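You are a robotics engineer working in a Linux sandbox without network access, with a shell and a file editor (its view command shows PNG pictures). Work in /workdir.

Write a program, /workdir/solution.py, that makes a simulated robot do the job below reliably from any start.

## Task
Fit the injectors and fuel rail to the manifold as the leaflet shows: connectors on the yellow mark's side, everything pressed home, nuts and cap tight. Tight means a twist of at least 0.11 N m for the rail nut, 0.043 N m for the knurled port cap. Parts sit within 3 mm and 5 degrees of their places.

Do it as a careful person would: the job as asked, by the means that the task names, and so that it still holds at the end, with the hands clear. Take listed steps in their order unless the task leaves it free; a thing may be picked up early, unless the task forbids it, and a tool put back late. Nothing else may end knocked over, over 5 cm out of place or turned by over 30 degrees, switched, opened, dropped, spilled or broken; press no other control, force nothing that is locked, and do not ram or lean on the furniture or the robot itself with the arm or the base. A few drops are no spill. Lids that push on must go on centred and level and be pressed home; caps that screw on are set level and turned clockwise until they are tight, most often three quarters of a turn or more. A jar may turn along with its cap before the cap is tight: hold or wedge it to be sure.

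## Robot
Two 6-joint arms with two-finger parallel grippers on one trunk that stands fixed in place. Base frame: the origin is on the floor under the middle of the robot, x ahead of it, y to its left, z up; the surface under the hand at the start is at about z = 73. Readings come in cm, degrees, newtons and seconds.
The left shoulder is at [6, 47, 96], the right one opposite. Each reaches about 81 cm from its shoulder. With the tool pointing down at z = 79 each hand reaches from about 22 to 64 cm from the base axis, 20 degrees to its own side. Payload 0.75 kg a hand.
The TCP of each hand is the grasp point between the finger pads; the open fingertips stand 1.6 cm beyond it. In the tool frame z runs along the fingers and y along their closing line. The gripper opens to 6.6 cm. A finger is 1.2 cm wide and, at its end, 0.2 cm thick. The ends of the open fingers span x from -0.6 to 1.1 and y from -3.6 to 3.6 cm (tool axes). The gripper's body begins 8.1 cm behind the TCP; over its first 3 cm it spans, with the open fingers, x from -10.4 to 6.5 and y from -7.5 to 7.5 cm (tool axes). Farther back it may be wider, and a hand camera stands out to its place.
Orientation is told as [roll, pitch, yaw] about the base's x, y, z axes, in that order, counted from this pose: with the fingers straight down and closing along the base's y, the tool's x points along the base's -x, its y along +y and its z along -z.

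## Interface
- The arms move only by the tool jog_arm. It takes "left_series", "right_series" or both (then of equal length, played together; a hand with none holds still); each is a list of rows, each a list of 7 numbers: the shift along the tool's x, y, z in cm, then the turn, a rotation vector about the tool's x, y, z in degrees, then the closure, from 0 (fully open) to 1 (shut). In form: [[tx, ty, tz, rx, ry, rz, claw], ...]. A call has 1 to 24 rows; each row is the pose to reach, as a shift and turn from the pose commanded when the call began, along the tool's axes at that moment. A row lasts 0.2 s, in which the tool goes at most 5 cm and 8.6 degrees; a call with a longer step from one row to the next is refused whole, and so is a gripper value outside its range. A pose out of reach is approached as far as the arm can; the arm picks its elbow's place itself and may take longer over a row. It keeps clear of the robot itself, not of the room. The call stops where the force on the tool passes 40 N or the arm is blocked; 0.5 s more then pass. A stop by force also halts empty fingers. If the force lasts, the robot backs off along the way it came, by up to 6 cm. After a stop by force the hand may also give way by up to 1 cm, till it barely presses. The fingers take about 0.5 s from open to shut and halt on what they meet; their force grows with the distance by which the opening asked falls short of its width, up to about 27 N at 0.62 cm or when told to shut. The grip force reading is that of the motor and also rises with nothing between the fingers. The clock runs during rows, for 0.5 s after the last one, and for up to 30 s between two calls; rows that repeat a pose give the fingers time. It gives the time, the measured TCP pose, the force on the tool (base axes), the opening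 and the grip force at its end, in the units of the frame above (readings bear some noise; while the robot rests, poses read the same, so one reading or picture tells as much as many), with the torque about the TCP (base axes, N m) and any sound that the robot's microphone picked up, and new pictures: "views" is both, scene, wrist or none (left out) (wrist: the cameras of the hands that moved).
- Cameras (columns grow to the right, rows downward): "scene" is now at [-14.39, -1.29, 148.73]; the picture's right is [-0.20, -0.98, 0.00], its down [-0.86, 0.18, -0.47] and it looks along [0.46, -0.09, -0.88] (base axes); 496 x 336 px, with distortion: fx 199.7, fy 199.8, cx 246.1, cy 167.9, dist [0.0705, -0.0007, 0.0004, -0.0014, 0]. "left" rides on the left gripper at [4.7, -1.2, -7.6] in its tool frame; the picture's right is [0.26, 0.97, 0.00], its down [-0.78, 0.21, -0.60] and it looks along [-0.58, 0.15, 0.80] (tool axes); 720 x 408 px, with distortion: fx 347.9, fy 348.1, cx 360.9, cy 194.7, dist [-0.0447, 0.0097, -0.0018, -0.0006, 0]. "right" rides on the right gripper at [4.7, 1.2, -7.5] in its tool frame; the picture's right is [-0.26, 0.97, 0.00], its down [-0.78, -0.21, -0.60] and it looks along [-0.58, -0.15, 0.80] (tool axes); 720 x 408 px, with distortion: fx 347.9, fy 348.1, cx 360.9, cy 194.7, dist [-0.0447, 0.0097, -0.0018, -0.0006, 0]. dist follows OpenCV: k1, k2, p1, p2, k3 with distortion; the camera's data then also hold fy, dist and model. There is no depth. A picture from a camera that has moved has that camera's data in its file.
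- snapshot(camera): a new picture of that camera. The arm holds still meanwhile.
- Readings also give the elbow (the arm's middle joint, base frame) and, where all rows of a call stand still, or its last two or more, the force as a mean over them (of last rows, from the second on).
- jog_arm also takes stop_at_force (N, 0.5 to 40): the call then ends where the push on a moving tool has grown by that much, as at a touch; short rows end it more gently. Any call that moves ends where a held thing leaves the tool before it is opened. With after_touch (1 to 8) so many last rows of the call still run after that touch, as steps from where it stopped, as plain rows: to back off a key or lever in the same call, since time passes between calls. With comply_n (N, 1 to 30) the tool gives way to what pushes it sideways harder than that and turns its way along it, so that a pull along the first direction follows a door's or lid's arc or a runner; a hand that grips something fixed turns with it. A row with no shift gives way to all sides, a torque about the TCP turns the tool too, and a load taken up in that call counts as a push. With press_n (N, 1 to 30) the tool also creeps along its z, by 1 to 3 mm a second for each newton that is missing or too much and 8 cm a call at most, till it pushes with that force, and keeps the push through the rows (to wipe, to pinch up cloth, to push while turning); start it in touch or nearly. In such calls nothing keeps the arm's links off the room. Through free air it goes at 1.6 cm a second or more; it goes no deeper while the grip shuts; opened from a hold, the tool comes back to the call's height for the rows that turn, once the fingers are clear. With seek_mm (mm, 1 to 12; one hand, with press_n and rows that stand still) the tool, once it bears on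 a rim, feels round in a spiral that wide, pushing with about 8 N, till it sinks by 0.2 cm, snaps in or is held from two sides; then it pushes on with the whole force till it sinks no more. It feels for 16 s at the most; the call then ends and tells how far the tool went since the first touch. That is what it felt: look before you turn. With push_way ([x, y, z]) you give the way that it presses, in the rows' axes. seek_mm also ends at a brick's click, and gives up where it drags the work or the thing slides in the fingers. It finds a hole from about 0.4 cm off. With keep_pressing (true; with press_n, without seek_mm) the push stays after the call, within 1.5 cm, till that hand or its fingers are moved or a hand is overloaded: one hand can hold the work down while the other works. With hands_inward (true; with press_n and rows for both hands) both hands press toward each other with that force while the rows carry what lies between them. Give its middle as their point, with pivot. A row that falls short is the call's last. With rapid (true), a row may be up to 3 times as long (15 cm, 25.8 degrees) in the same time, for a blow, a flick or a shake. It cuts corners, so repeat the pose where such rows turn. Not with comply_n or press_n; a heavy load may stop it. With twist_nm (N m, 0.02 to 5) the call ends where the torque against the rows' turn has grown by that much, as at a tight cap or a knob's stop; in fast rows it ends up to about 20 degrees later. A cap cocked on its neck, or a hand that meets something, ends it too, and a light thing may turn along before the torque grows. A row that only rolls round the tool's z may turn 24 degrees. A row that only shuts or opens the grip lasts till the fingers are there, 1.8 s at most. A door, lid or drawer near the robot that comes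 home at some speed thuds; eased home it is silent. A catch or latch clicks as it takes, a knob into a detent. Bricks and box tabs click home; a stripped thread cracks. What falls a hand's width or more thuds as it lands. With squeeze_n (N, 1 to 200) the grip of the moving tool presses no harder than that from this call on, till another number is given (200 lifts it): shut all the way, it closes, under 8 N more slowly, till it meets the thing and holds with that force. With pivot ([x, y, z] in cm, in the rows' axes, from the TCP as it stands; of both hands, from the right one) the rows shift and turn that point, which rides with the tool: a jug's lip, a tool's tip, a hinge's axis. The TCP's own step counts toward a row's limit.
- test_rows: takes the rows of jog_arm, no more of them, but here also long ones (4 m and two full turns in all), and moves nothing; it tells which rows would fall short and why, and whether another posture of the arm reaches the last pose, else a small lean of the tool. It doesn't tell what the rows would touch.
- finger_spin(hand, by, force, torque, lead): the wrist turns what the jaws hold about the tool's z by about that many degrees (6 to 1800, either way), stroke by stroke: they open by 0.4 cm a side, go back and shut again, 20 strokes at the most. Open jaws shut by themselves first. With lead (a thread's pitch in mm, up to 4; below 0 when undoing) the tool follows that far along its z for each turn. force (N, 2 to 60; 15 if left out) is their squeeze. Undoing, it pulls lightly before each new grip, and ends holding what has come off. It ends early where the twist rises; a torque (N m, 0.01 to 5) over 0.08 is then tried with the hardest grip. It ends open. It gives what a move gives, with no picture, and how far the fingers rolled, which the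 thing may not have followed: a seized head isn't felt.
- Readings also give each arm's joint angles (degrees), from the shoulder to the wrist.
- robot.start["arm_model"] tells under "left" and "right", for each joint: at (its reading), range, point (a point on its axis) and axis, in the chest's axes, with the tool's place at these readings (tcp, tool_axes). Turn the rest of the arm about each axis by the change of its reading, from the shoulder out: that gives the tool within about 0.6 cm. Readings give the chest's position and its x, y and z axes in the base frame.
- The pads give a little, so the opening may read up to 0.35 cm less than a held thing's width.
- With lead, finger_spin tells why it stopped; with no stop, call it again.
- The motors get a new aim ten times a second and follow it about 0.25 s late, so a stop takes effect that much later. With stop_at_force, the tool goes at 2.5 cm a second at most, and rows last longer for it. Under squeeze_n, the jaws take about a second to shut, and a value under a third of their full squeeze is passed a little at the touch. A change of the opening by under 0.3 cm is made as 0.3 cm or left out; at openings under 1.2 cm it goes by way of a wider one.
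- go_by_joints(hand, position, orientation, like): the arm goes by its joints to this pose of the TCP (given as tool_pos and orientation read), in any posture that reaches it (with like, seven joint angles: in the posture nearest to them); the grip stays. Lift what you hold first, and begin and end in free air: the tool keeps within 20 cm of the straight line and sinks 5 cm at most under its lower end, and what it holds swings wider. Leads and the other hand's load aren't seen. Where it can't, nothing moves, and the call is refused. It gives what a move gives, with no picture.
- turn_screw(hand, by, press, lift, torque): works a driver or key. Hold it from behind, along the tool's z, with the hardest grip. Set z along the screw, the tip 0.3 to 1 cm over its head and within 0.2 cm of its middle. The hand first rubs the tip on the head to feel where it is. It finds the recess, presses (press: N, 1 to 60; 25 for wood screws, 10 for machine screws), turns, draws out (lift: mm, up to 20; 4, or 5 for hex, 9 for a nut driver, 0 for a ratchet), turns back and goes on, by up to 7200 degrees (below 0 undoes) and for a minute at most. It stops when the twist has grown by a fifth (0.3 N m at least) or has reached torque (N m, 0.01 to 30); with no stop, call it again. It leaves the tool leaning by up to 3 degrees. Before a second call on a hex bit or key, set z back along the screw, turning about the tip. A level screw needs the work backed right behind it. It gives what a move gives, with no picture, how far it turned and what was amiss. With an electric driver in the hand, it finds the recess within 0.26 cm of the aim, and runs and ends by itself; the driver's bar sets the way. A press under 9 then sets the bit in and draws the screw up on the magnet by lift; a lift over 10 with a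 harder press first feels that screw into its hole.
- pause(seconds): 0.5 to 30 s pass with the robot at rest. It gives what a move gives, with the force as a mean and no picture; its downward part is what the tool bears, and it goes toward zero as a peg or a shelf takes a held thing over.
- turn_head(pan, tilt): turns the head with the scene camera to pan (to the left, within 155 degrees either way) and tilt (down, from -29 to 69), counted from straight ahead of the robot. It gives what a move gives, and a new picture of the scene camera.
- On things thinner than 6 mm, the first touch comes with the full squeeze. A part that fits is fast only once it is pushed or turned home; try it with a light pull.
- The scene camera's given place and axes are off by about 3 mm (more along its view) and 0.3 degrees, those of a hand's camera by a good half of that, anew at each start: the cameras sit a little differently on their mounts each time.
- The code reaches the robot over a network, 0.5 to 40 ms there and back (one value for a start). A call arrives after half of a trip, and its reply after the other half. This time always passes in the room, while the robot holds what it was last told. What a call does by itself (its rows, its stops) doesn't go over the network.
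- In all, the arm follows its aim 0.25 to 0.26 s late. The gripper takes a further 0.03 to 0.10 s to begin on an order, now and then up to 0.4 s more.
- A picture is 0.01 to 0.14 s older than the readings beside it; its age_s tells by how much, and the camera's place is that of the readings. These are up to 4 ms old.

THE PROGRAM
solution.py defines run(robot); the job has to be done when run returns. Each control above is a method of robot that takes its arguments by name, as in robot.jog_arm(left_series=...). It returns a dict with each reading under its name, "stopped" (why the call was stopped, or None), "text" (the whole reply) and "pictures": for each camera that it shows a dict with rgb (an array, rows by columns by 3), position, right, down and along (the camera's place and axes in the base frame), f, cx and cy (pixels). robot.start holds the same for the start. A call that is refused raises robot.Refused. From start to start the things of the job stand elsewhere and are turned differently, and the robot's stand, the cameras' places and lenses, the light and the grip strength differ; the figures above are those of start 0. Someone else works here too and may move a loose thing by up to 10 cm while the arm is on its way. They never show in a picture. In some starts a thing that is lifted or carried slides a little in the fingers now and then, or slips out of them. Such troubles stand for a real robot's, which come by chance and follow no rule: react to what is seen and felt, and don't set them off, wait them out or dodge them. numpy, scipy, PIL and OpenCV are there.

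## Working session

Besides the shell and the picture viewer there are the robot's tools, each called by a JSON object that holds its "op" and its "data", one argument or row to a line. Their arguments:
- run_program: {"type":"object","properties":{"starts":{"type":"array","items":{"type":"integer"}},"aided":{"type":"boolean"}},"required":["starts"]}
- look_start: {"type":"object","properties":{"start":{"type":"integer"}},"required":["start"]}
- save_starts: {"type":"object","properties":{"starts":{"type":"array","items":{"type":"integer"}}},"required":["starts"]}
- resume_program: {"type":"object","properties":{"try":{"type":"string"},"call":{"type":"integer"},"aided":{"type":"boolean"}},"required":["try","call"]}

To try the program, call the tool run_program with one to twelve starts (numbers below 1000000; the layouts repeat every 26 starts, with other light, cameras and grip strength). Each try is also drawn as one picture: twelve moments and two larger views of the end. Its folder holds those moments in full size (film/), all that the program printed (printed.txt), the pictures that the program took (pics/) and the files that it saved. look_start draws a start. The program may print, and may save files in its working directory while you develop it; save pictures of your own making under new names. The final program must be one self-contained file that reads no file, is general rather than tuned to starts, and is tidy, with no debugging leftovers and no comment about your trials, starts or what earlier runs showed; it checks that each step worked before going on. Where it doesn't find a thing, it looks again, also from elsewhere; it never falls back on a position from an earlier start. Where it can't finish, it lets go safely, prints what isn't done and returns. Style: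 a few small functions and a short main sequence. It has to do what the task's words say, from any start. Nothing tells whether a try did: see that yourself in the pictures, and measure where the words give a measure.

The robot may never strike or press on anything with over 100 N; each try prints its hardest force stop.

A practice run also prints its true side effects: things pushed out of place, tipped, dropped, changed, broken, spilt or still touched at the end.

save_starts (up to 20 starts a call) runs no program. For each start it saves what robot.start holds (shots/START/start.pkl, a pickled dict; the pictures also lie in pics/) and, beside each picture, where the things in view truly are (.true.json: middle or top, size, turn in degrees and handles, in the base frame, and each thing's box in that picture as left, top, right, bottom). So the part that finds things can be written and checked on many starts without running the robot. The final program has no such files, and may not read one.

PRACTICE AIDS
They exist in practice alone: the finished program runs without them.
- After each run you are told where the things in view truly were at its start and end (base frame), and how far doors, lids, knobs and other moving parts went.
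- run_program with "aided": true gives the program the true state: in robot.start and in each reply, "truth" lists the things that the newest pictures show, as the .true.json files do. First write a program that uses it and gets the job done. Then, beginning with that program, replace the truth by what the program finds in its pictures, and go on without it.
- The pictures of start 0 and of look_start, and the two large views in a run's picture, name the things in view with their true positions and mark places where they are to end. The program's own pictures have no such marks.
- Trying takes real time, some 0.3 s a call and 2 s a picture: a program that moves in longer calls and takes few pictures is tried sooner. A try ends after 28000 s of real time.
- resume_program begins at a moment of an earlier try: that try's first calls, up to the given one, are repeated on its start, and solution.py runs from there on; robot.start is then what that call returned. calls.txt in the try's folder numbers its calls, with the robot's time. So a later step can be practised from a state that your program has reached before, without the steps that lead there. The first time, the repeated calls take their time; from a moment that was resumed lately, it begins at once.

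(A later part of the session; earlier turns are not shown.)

View /workdir/v/o.jpg

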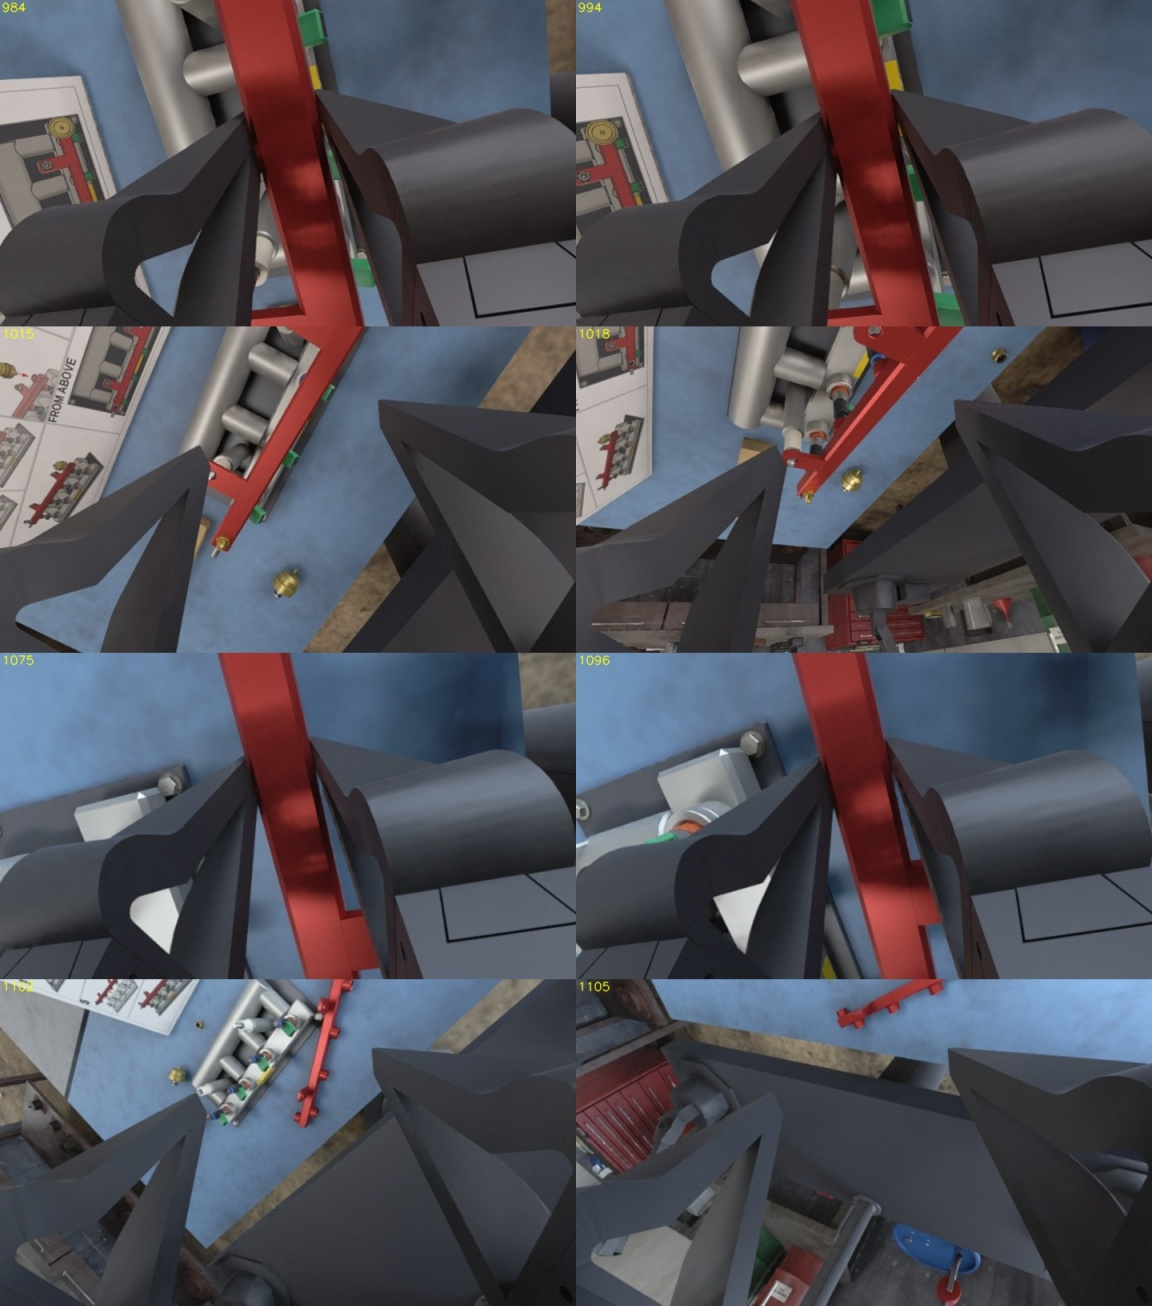

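```bash
cd /workdir && wc -c src/* && cat src/a_* src/b_* src/d_*
```

```text
 2598 src/a_geometry.py
 9864 src/b_shapes.py
10732 src/c_vision.py
12958 src/d_kinds.py
17501 src/e_arm.py
 7133 src/f_bench.py
 6964 src/g_plan.py
14732 src/h_handle.py
 3779 src/i_steps.py
86261 total
"""Fit seals, injectors, spacers, rail, nuts, regulator and cap to the manifold.

Lengths are in cm and angles in degrees. A pose is a 4 x 4 matrix, and most helpers take
whole stacks of them. Every part is found by fitting a model of it to the pictures.
"""
from contextlib import suppress
from dataclasses import dataclass
from functools import cached_property, lru_cache, partial
from itertools import islice, product
from typing import Callable

import cv2
import numpy as np
from scipy.optimize import least_squares
from scipy.spatial.transform import Rotation

TABLE = 73.0
UP = np.array([0.0, 0.0, 1.0])
EYE = np.eye(4)
RANDOM = np.random.default_rng(0)


class Trouble(Exception):
    """A step did not work out."""


# ---------------------------------------------------------------- poses

def unit(v):
    return v / np.linalg.norm(v, axis=-1, keepdims=True)


def at(*place):
    """A shift, given as x, y, z or as one array of points."""
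    p = np.asarray(place[0], float) if len(place) == 1 else np.stack(np.broadcast_arrays(*place), -1)
    T = np.tile(EYE, p.shape[:-1] + (1, 1))
    T[..., :3, 3] = p
    return T


def lifted(height, T):
    return at(0, 0, height) @ T


def turn(vector):
    """A turn, given as a rotation vector."""
    vector = np.asarray(vector, float)
    T = at(np.zeros(vector.shape))
    R = Rotation.from_rotvec(vector.reshape(-1, 3), degrees=True).as_matrix()
    T[..., :3, :3] = R.reshape(vector.shape + (3,))
    return T


def rx(angle):
    return turn(np.multiply.outer(angle, (1, 0, 0)))


def ry(angle):
    return turn(np.multiply.outer(angle, (0, 1, 0)))


def rz(angle):
    return turn(np.multiply.outer(angle, (0, 0, 1)))


def inv(T):
    return np.linalg.inv(T)


def carry(T, points):
    return np.asarray(points, float) @ np.swapaxes(T[..., :3, :3], -1, -2) + \
        (T[..., None, :3, 3] if np.ndim(points) > 1 else T[..., :3, 3])


def twist(x, pivot=(0, 0, 0)):
    """A turn by x[:3] about the pivot, then a shift by x[3:]."""
    return at(pivot + x[..., 3:]) @ turn(x[..., :3]) @ at(np.negative(pivot))


def rotation_of(T):
    return Rotation.from_matrix(T[..., :3, :3]).as_rotvec(degrees=True)


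def yaw_of(T):
    return np.degrees(np.arctan2(T[..., 1, 0], T[..., 0, 0]))


def tilt_of(T):
    return np.degrees(np.arccos(np.clip(T[..., 2, 2], -1, 1)))


def apart(a, b):
    return np.linalg.norm(np.subtract(a, b), axis=-1)


def score_of(fit):
    return fit[1]


def grid(*axes):
    """All combinations of the given values, one column for each."""
    return np.array(list(product(*axes)), float).T


DOWN = ry(180)


# ---------------------------------------------------------------- models of the things

class Shape:
    """Coloured cylinders and boxes, with the edges that they show in a picture."""

    def __init__(self, step, bore=0.0):
        self.step, self.bore = step, bore       # the spacing of points; the radius of a hole along z
        self.solids, self.lines, self.flanks = [], [], []

    def spread(self, length, least=2):
        n = max(least, round(length / self.step))
        return (np.arange(n) + 0.5) / n

    def line(self, a, b):
        t = self.spread(apart(a, b))
        self.lines.append((a + np.outer(t, b - a), np.tile(unit(b - a), (len(t), 1))))

    def circle(self, T, radius):
        around = T @ rz(360 * self.spread(6.3 * radius, 12))
        self.lines.append((carry(around, (radius, 0, 0)), around[:, :3, 1]))

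    def cylinder(self, colour, radius, z0, z1, T=EYE, rims=(0, 1), flanks=True):
        self.solids.append((colour, T @ at(0, 0, (z0 + z1) / 2), np.array([radius, radius, (z1 - z0) / 2]), True))
        for end in rims:
            self.circle(T @ at(0, 0, (z0, z1)[end]), radius)
        if flanks:
            along = T @ at(0, 0, z0 + (z1 - z0) * self.spread(z1 - z0))
            self.flanks.append((along[:, :3, 3], T[:3, 2], radius))

    def box(self, colour, low, high, T=EYE, edges=(0, 1, 2)):
        """A box that shows its edges along the given axes."""
        self.solids.append((colour, T @ at(np.add(low, high) / 2), np.subtract(high, low) / 2, False))
        corners = carry(T, list(product(*zip(low, high))))
        for i, bit in product(range(8), (4 >> axis for axis in edges)):
            if not i & bit:
                self.line(corners[i], corners[i + bit])

    def chamfered_box(self, colour, low, high, T, chamfer):
        for inset in chamfer * (1 - np.eye(3)):
            self.box(colour, low + inset, high - inset, T, np.flatnonzero(inset))

    def distance(self, points):
        """Distance of points from the surface, negative inside."""
        best, columns = np.inf, points.reshape(-1, 3).T.copy()
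        for _, T, half, is_round in self.solids:
            p = np.abs(T[:3, :3].T @ (columns - T[:3, 3:]))
            d = [np.sqrt(p[0] ** 2 + p[1] ** 2), p[2]] - half[1:, None] if is_round else p - half[:, None]
            best = np.minimum(best, np.sqrt((np.maximum(d, 0) ** 2).sum(0)) + np.minimum(d.max(0), 0))
        return best.reshape(points.shape[:-1])

    def hides(self, points, eye, grow=-0.03):
        """Which of the points the shape hides from the eye."""
        hidden = np.zeros(points.shape[:-1], bool)
        for _, T, half, is_round in self.solids:
            half = half + grow
            p, d = (points - T[:3, 3]) @ T[:3, :3], (eye - points) @ T[:3, :3] + 1e-9
            a, b = (-half - p) / d, (half - p) / d
            enter, leave = np.minimum(a, b).max(-1), np.maximum(a, b).min(-1)
            if is_round:
                A, B = (d[..., :2] ** 2).sum(-1), (p * d)[..., :2].sum(-1)
                root = np.sqrt(np.maximum(B * B - A * ((p[..., :2] ** 2).sum(-1) - half[0] ** 2), 0))
                enter, leave = np.maximum(enter, (-B - root) / A), np.minimum(leave, (root - B) / A)
            enter, leave = np.maximum(enter, 0), np.minimum(leave, 1)
            if self.bore:
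                ends = p[..., :2] + d[..., :2] * np.array([enter, leave])[..., None]
                leave = leave * (np.linalg.norm(ends, axis=-1).max(0) > self.bore + 0.01)
            hidden |= enter < leave
        return hidden

    def edges(self, eye):
        """Points on the edges seen from the eye, and the edges' directions."""
        lines = list(self.lines)
        for (middle, axis, radius), sign in product(self.flanks, (1, -1)):
            out = eye - middle[0] - axis * (axis @ (eye - middle[0]))
            k = min(radius / np.linalg.norm(out), 1)
            offset = radius * (k * unit(out) + sign * np.sqrt(1 - k * k) * np.cross(axis, unit(out)))
            lines.append((middle + offset, np.tile(axis, (len(middle), 1))))
        points, ways = map(np.concatenate, zip(*lines))
        seen = ~self.hides(points, eye)
        return points[seen], ways[seen]

    @cached_property
    def skin(self):
        """Points all over the surface, with their normals and colours."""
        points, normals, colours = [], [], []
        for colour, T, half, is_round in self.solids:
            faces = half.prod() / half
            n = int(8 * faces.sum() / self.step ** 2) + 8
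            p, normal = RANDOM.uniform(-1, 1, (n, 3)), np.eye(3)[RANDOM.choice(3, n, p=faces / faces.sum())]
            normal *= np.sign(p)
            p = np.where(normal != 0, normal, p)
            if is_round:
                p[:, :2] = unit(p[:, :2]) * np.abs(p[:, :2]).max(1, keepdims=True)
                normal[:, :2] = p[:, :2] * (normal[:, 2:] == 0)
            points.append(carry(T, p * half))
            normals.append(normal @ T[:3, :3].T)
            colours.append(np.full(n, list(COLOURS).index(colour)))
        points, normals, colours = map(np.concatenate, (points, normals, colours))
        outside = (self.distance(points + 0.02 * normals) > 0) & (apart(points[:, :2], 0) >= self.bore)
        keep = RANDOM.permutation(np.flatnonzero(outside))
        return points[keep], normals[keep], colours[keep]

    @cached_property
    def hulls(self):
        """The corners of each solid."""
        rim = np.concatenate([carry(rz(np.arange(0, 360, 30)), (1, 0, z)) for z in (-1, 1)])
        cube = grid(*[(-1, 1)] * 3).T
        return [carry(T, half * (rim if is_round else cube)) for _, T, half, is_round in self.solids]

    @cached_property
    def corners(self):
        return np.concatenate(self.hulls)

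    @cached_property
    def bounds(self):
        return self.corners.min(0), self.corners.max(0)

    @cached_property
    def middle(self):
        return np.mean(self.bounds, 0)


PORTS = at(0, np.array([-12, -4, 4, 12]), 0)
STUDS = at(4.2, np.array([-8, 8]), 0)
PORT_TOP, POST_TOP, STUD_TOP = 4.33, 8.97, 13.25
RAIL_TOP, RAIL_END = 3.3, 14.3


def manifold_shape():
    s = Shape(0.4)
    s.box("grey", (-3.4, -16.33, 0), (11.38, 16.33, 0.75))
    s.box("light", (-2.04, -15.55, 0.75), (2.19, 15.55, 2.45))
    s.box("yellow", (-2.06, -2.42, 1.6), (-1.08, 2.42, 2.47))
    s.cylinder("light", 2.2, -13.4, 13.4, at(9.21, 0, 2.67) @ rx(90))
    for port in PORTS:
        s.cylinder("light", 1.47, 2.45, PORT_TOP, port)
        s.circle(port @ at(0, 0, PORT_TOP), 1.02)
        s.cylinder("light", 1.7, 2.19, 9.21, port @ at(0, 0, 2.33) @ ry(90), rims=())
    for stud in STUDS:
        s.cylinder("light", 1.2, 0.75, POST_TOP, stud, rims=(1,))
        s.cylinder("grey", 0.38, POST_TOP, STUD_TOP, stud)
    for x, y in product((-2.42, 10.75), (-15.54, 15.54)):
        s.cylinder("light", 0.49, 0.75, 0.98, at(x, y, 0), rims=(1,), flanks=False)
    return s


def rail_shape():
    s = Shape(0.3)
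    s.box("red", (-1.1, -15.8, 1.4), (1.1, 15.8, RAIL_TOP - 0.3))
    s.box("red", (-0.83, -15.55, 1.1), (0.83, 15.55, RAIL_TOP))
    for port in PORTS:
        s.cylinder("red", 1.05, 0, 1.2, port, rims=(0,))
    for stud in STUDS:
        s.box("red", (-3.37, -1.2, RAIL_TOP - 0.5), (1.2, 1.2, RAIL_TOP), stud)
        s.circle(stud @ at(0, 0, RAIL_TOP), 0.43)
    s.cylinder("red", 1.08, RAIL_TOP, 4.5, at(0, -RAIL_END, 0))
    s.circle(at(0, -RAIL_END, 4.5), 0.8)
    s.cylinder("brass", 0.7, RAIL_TOP, 3.7, at(0, RAIL_END, 0))
    s.cylinder("brass", 0.38, 3.7, 4.7, at(0, RAIL_END, 0))
    s.cylinder("grey", 0.33, 15.8, 17.55, at(0, 0, 2.3) @ rx(-90))
    return s


def injector_shape():
    s = Shape(0.15)
    s.cylinder("grey", 0.43, 0, 1.75, rims=(0,))
    s.cylinder("grey", 0.82, 1.75, 3.14, rims=(0,))
    s.cylinder("glossy", 0.83, 3.14, 5.3)
    s.cylinder("glossy", 0.516, 5.3, 6.9, rims=())
    s.cylinder("glossy", 0.455, 6.9, 7.0, rims=(1,), flanks=False)
    s.cylinder("blue", 0.53, 6.18, 6.56, flanks=False)
    s.cylinder("blue", 0.66, 6.26, 6.48, rims=(), flanks=False)
    s.circle(at(0, 0, 6.37), 0.688)
    s.chamfered_box("green", (-2.82, -0.85, -0.535), (-0.42, 0.85, 0.535), at(0, 0, 3.9) @ ry(20), 0.16)
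    return s


def regulator_shape():
    s = Shape(0.2)
    s.cylinder("grey", 0.52, 0, 1.3, rims=(0,))
    s.cylinder("dark", 0.66, 0.3, 0.56)
    s.cylinder("brass", 1.81, 1.3, 3.55)
    s.cylinder("brass", 2.07, 2.27, 2.53)
    s.cylinder("brass", 1.3, 3.55, 4.05, rims=(1,), flanks=False)
    s.cylinder("brass", 0.24, 4.05, 5.15)
    return s


def ring_shape(colour, radius, height, bore):
    s = Shape(0.12, bore)
    s.cylinder(colour, radius, 0, height)
    for z, flare in ((0, 0.06), (0.09, 0), (height - 0.09, 0), (height, 0.06)):
        s.circle(at(0, 0, z), bore + flare)
    return s


def nut_shape():
    s = Shape(0.12, 0.43)
    s.cylinder("brass", 0.91, 0, 0.08)
    s.cylinder("brass", 0.76, 0.08, 0.92, rims=(1,))
    s.cylinder("grey", 0.64, 0.92, 1.01, rims=(1,), flanks=False)
    for z in (0.05, 0.97):
        s.circle(at(0, 0, z), s.bore)
    return s


def cap_shape():
    s = Shape(0.12)
    s.cylinder("dark", 0.77, 0, 1.42)
    s.cylinder("glossy", 0.72, 1.42, 1.45, rims=(), flanks=False)
    s.circle(EYE, 0.4)
    return s


def board_shape():
    s = Shape(0.4)
    s.box("wood", (-2.6, -12.25, 0), (2.6, 12.25, 2.35))
    return s


def leaflet_shape(height=28.2):
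    """The front of a tent card; its origin is under the middle of the front edge."""
    s = Shape(1.0)
    s.box("white", (0, -21, 0), (0.2, 21, height), ry(20))
    return s


def with_table(s, front, side, back):
    """The shape with a strip of the table before it and at either side."""
    s.box("table", (front - 3, -side, 0), (front, side, 0.01), edges=())
    for y in (-side - 5, side):
        s.box("table", (front, y, 0), (back, y + 5, 0.01), edges=())
    return s


# ---------------------------------------------------------------- the kinds of things, and where they are

PAD_X, TIP_Z = 0.37, 1.65       # middle of the fingertips' edge, in the tool frame
SLACK = 1.0     # how much wider than a thing the fingers open


def hold(frame, width, below=9, depth=0.45, sides=(0,), is_spare=False):
    """The grips that pinch a thing squarely across the z axis of a frame.

    The fingertips reach past the frame's origin by at most depth, and along its axis by at most below.
    Spare grips only serve to move the thing on the table.
    """
    pitch, roll, side = grid(np.arange(0, 151, 7.5), (0, 180), sides)
    sin, cos = np.sin(np.radians(pitch)), np.cos(np.radians(pitch))
    deep = np.clip((below - 0.5 * sin) / np.maximum(cos, 0.1), 0.2, depth)
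    grips = np.recarray(len(pitch), [("pose", float, (4, 4)), ("width", float), ("skew", float), ("is_spare", bool)])
    grips.pose = frame @ rz(side) @ ry(-pitch) @ DOWN @ rz(roll) @ at(-PAD_X, 0, deep - TIP_Z)
    grips.width, grips.skew, grips.is_spare = width, 0, is_spare
    return grips


@dataclass(eq=False)
class Kind:
    name: str
    shape: Shape
    colour: str                 # the colour by which it is spotted
    count: int = 1
    rests: tuple = (EYE,)       # the ways it can lie on the table; it is put down in one of the first two
    holds: tuple = ()
    squeeze: float = 200
    is_round: bool = True

    @cached_property
    def size(self):
        return apart(*self.shape.bounds)

    @cached_property
    def patch(self):
        """Points on the part of the surface that has the telling colour."""
        points, _, colours = self.shape.skin
        return points[colours == list(COLOURS).index(self.colour)]

    @cached_property
    def grips(self):
        return self.keeping_clear(self.holds)

    def keeping_clear(self, holds):
        """Those grips of the holds in which the open hand keeps clear of the thing itself."""
        grips = np.concatenate(holds).view(np.recarray)
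        gaps = np.zeros(len(grips))
        for width in set(grips.width):
            alike, (points, radii) = grips.width == width, hand_balls(width + SLACK)
            gaps[alike] = (self.shape.distance(carry(grips.pose[alike], points)) - radii).min(1)
        return grips[gaps > -0.12]

    def strewn(self, n, rests=None):
        """So many poses at rest on the table, about the origin, turned at random."""
        rests = np.array(self.rests if rests is None else rests) @ at(-self.shape.middle * UP)
        rests = at(0, 0, TABLE - carry(rests, self.shape.corners)[..., 2].min(1)) @ rests
        return rz(RANDOM.uniform(0, 360, n)) @ RANDOM.choice(rests, n)


TWO_WAYS, THREE_WAYS = (EYE, rx(90)), (EYE, rx(90), rx(180))
MANIFOLD = Kind("manifold", manifold_shape(), "yellow")
LEAFLET = Kind("leaflet", leaflet_shape(), "white")
BOARD = Kind("board", board_shape(), "wood")
RAIL = Kind("rail", rail_shape(), "red", is_round=False,
            holds=[hold(at(0, y, 2.4), 2.2, depth=0.6 if y else 1.1, sides=(90, -90)) for y in range(-4, 5)])
REGULATOR = Kind("regulator", regulator_shape(), "brass", 1, rx((78, 107, 90, 45, 135, 0)),
                 [hold(at(0, 0, 2.4), 4.15, depth=0.9)])
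INJECTOR = Kind("injector", injector_shape(), "green", 4, (*rx((90, -90) * 2) @ rz((0, 0, -40, 40)), ry(-62), EYE),
                [hold(at(0, 0, 6.3), 1.25, sides=range(0, 360, 15)),
                 hold(at(0, 0, 2.45), 1.65, depth=0.35, sides=np.r_[75:106:15, 255:286:15], is_spare=True),
                 hold(at(0, 0, 0.8), 0.85, depth=0.3, sides=np.r_[60:121:15, 240:301:15], is_spare=True),
                 hold(at(-1.88, 0, 4.6) @ ry(110), 1.1, depth=0.35, sides=(90, -90), is_spare=True)],
                is_round=False)
SEAL = Kind("seal", ring_shape("orange", 0.925, 1.1, 0.49), "orange", 4, TWO_WAYS,
            [hold(at(0, 0, 0.85), 1.85, 0.38)], squeeze=4)
SPACER = Kind("spacer", ring_shape("light", 0.9, 2.5, 0.43), "light", 2, TWO_WAYS, [hold(at(0, 0, 1.7), 1.8)])
NUT = Kind("nut", nut_shape(), "brass", 2, THREE_WAYS, [hold(at(0, 0, 0.68), 1.5, 0.42)])
CAP = Kind("cap", cap_shape(), "glossy", 1, THREE_WAYS, [hold(at(0, 0, 1.0), 1.55, 0.6)])
LOOSE = (RAIL, BOARD, REGULATOR, INJECTOR, SEAL, SPACER, NUT, CAP)


@dataclass(eq=False)
class Thing:
    kind: Kind
    pose: np.ndarray
    fitted: bool = False
    setbacks: int = 0

    @property
    def shape(self):
        return self.kind.shape

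    @property
    def middle(self):
        return carry(self.pose, self.shape.middle)


def base_plate():
    s = Shape(10)
    s.box("dark", (-30, -70, TABLE), (18, 70, 83.5))
    s.box("dark", (-30, -70, TABLE), (12, 70, 104))
    return Thing(Kind("base", s, "dark"), EYE, True)


def clearance(things, points, radii, cap=3.0, floor=TABLE):
    """The least gap, up to cap, between the table or the things and each set of balls."""
    if len(points) > 500:
        return np.concatenate([clearance(things, half, radii, cap, floor) for half in np.array_split(points, 2)])
    gaps = np.minimum(points[..., 2] - floor, cap + radii)
    columns = np.moveaxis(points, -1, 0).copy()
    low, high = columns - (cap + radii), columns + (cap + radii)
    for thing in things:
        corners = carry(thing.pose, thing.shape.corners)[..., None, None]
        near = ((high > corners.min(0)) & (low < corners.max(0))).all(0)
        if near.any():
            gaps[near] = np.minimum(gaps[near], thing.shape.distance(carry(inv(thing.pose), points[near])))
    return (gaps - radii).min(-1)


def share_of(colour, views, masks, points):
    """For each set of points, the share of their sightings that has this colour."""
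    total = count = 0
    for view, mask in zip(views, masks):
        v, u, seen = view.cells(view.project(points))
        weights = seen * mask[v, u] / apart(points, view.eye) * 40
        total += (weights * cv2.dilate(view.shows(colour), np.ones((5, 5)))[v, u]).mean(-1)
        count += weights.mean(-1)
    return total / (count + 0.5)


def spots(kind, views, things):
    """Places where the pictures agree on a new patch of the kind's colour, the surest first."""
    telling = kind in (INJECTOR, SEAL, RAIL)
    known = [t for t in things if not telling or t.kind in (kind, LEAFLET)]
    masks = [np.all([view.free] + [view.without(t.shape.hulls, t.pose) for t in known], 0) for view in views]
    heights = TABLE + np.arange(0.5, 9 if telling else 4, 0.35)
    places, area = [], len(kind.patch) * kind.shape.step ** 2 / 4
    for view, mask in zip(views, masks):
        _, _, stats, middles = cv2.connectedComponentsWithStats(view.shows(kind.colour) * mask)
        rays = np.stack([view.on_level(middles, z) for z in heights], 1)
        size = stats[:, cv2.CC_STAT_AREA] * (apart(rays[:, 0], view.eye) / view.focus[0]) ** 2 / area
        places.append(rays[(size > 0.12) & (size < 3) & (np.abs(rays[:, 0, :2] - (54, 0)) < (31, 70)).all(1)])
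    places = np.concatenate(places)
    sure = share_of(kind.colour, views, masks, places[:, :, None]) - 0.01 * (heights - TABLE)
    places, sure = places[np.arange(len(places)), sure.argmax(1)], sure.max(1)
    ring = carry(rz(np.arange(0, 360, 30)), (min(kind.size, 6), 0, 0))
    sure *= np.minimum(2 * share_of("table", views, masks, places[:, None] * (1, 1, 0) + TABLE * UP + ring) + 0.4 * telling, 1)
    while len(places) and sure.max() > 0.25:
        near = apart(places, places[sure.argmax()]) < 0.4 * kind.size + 0.6
        yield np.average(places[near], 0, np.maximum(sure[near], 0) ** 4)
        places, sure = places[~near], sure[~near]


def best_views(views, place, size, things):
    """The few pictures that show most of what is at this place."""
    around = place + RANDOM.uniform((-1, -1, 0), (1, 1, 0.3), (40, 3)) * size / 3
    worth = np.array([(v.sees(around) & ~hidden(around, v.eye, things)).mean() ** 3 / (apart(v.eye, place) + 15)
                      for v in views])
    return [views[k] for k in np.argsort(-worth)[:4] if worth[k] > 0.2 * worth.max()]


def resting_fits(kind, views, place, things):
    """For each way of resting with the telling patch near this place, the poses whose edges match best."""
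    heights, steps = np.arange(0, 6, 0.25), np.linspace(-0.1, 0.1, 9) * kind.size
    column = place * (1, 1, 0) + np.outer(TABLE + heights + 0.1, UP)
    ground = heights[np.argmax(clearance(things, column[:, None], np.zeros(1)) > 0)]
    shifts = at(place * (1, 1, 0) + grid(steps, steps, {0, ground}).T)
    for rest in kind.rests:
        yaws = np.arange(0, 360, 360 if kind.is_round and abs(rest[2, 2]) > 0.99 else 70 / kind.size)
        T = kind.strewn(1, [rest])
        groups = shifts @ rz(yaws)[:, None] @ at(-carry(T, kind.patch.mean(0)) * (1, 1, 0)) @ T
        scores = np.array([sum(edge_scores(view, kind.shape, poses) for view in views) for poses in groups])
        yield from (groups[k, scores[k].argmax()] for k in np.argsort(-scores.max(1))[:2])


def locate(kind, views, place, things):
    """The pose and the score of a thing of this kind whose telling patch is seen near the place."""
    views, n, spread = best_views(views, place, kind.size, things), 1000, 0.06 * kind.size + 0.1
    if not views:
        return EYE, -1.0
    doubts = np.array([(0.4, 0.4, 8, spread, spread, 0.1), (15, 15, 10, spread, spread, spread)])
    starts = []
    for leaning in (0, 1) if kind.size < 10 else (0,):
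        poses = kind.strewn(n)
        aside = place - carry(poses, kind.patch.mean(0)) + RANDOM.normal(size=(n, 3)) * spread
        starts.append((search(views, kind.shape, at(aside * (1, 1, leaning)) @ poses, doubts[leaning])[0], leaning))
    if kind.size < 10:
        starts += [(T, 0) for T in resting_fits(kind, views[:2], carry(starts[0][0], kind.patch.mean(0)), things)]

    def refined(T, leaning):
        T, match = fit_edges(views, kind.shape, T, doubts[leaning] / 2, blockers=things, reaches=(6, 4, 3))
        usual = apart(T[2, :3], kind.rests[0][2, :3]) < 0.3 or kind in (INJECTOR, REGULATOR)
        gaps = clearance(things, carry(T, [kind.shape.middle, *kind.shape.skin[0][:60]])[:, None], np.zeros(1))
        is_free = gaps[0] > 0.3 and np.mean(gaps < -0.4) < 0.15
        score = colour_scores(views, kind.shape, T[None], exact=True)[0]
        return T, score * match * (1 - 0.15 * leaning) * (1 if usual else 0.7) * is_free

    fits = sorted((refined(*start) for start in starts), key=score_of)[-3:]
    rolled = fits[-1][0] @ rz((-36, -24, -12, 12, 24, 36)) if kind is INJECTOR else []
    return max(fits + [refined(T, 1) for T in [*rolled, *(T for T, _ in fits)]], key=score_of)


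def find(kind, views, things, mistakes=()):
    """Add the missing things of this kind as far as the pictures show them, the doubtful ones last."""
    def missing():
        return kind.count - sum(t.kind is kind for t in things)

    def add(T, score, least):
        new = Thing(kind, T)
        if missing() and score > least and all(apart(t.middle, new.middle) > 1.3 for t in [*things, *mistakes]):
            things.append(new)

    fits = []
    for _ in range(2):
        for place in islice(spots(kind, views, things), missing() + 4) if missing() and views else ():
            if missing():
                fits.append(locate(kind, views, place, things))
                add(*fits[-1], 0.3)
    for fit in sorted(fits, key=score_of, reverse=True):
        add(*fit, 0.11)
    note("find", kind.name, "missing", missing(), np.array([f[1] for f in fits])) if fits else 0


def find_upright(views, shape, xs, ys):
    """Search the table for a big thing that roughly faces the robot; gives its pose and score."""
    x, y, yaw = grid(xs, ys, np.arange(-24, 25, 12))
    poses = at(x, y, TABLE) @ rz(yaw)
    scores = np.concatenate([colour_scores(views, shape, part) for part in np.array_split(poses, 10)])
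    return search(views, shape, poses[np.argsort(-scores)[:200]], np.array((0.01, 0.01, 5, 1.2, 1.2, 0.01)))


def find_manifold(views):
    """The manifold's pose, and how well its edges match there."""
    shape, doubt = with_table(manifold_shape(), -3.4, 16.4, 11), (0.01, 0.01, 3, 1, 1, 0.01)
    poses = [find_upright(views, shape, np.arange(x, x + 9, 2), np.arange(-45, 46, 2.5))[0] for x in (28, 38, 48, 58)]
    return max((fit_edges(views, MANIFOLD.shape, T, doubt, reaches=(5, 3)) for T in poses), key=score_of)


def find_table(view):
    """The least and the greatest x and y of the table top."""
    _, labels, stats, _ = cv2.connectedComponentsWithStats(view.shows("table"))
    pixels = np.argwhere(labels == 1 + stats[1:, cv2.CC_STAT_AREA].argmax())[:, ::-1]
    return np.percentile(view.on_level(pixels, TABLE)[:, :2], (3, 97), 0)


def find_leaflet(views, manifold):
    """The pose of the leaflet, which stands somewhere behind the manifold, and its score."""
    x, y, _ = manifold.pose[:3, 3]
    foot = with_table(leaflet_shape(2.5), 0, 21, 3)
    return find_upright(views, foot, x + np.arange(14, 36, 1.5), y + np.arange(-30, 31, 3))
```

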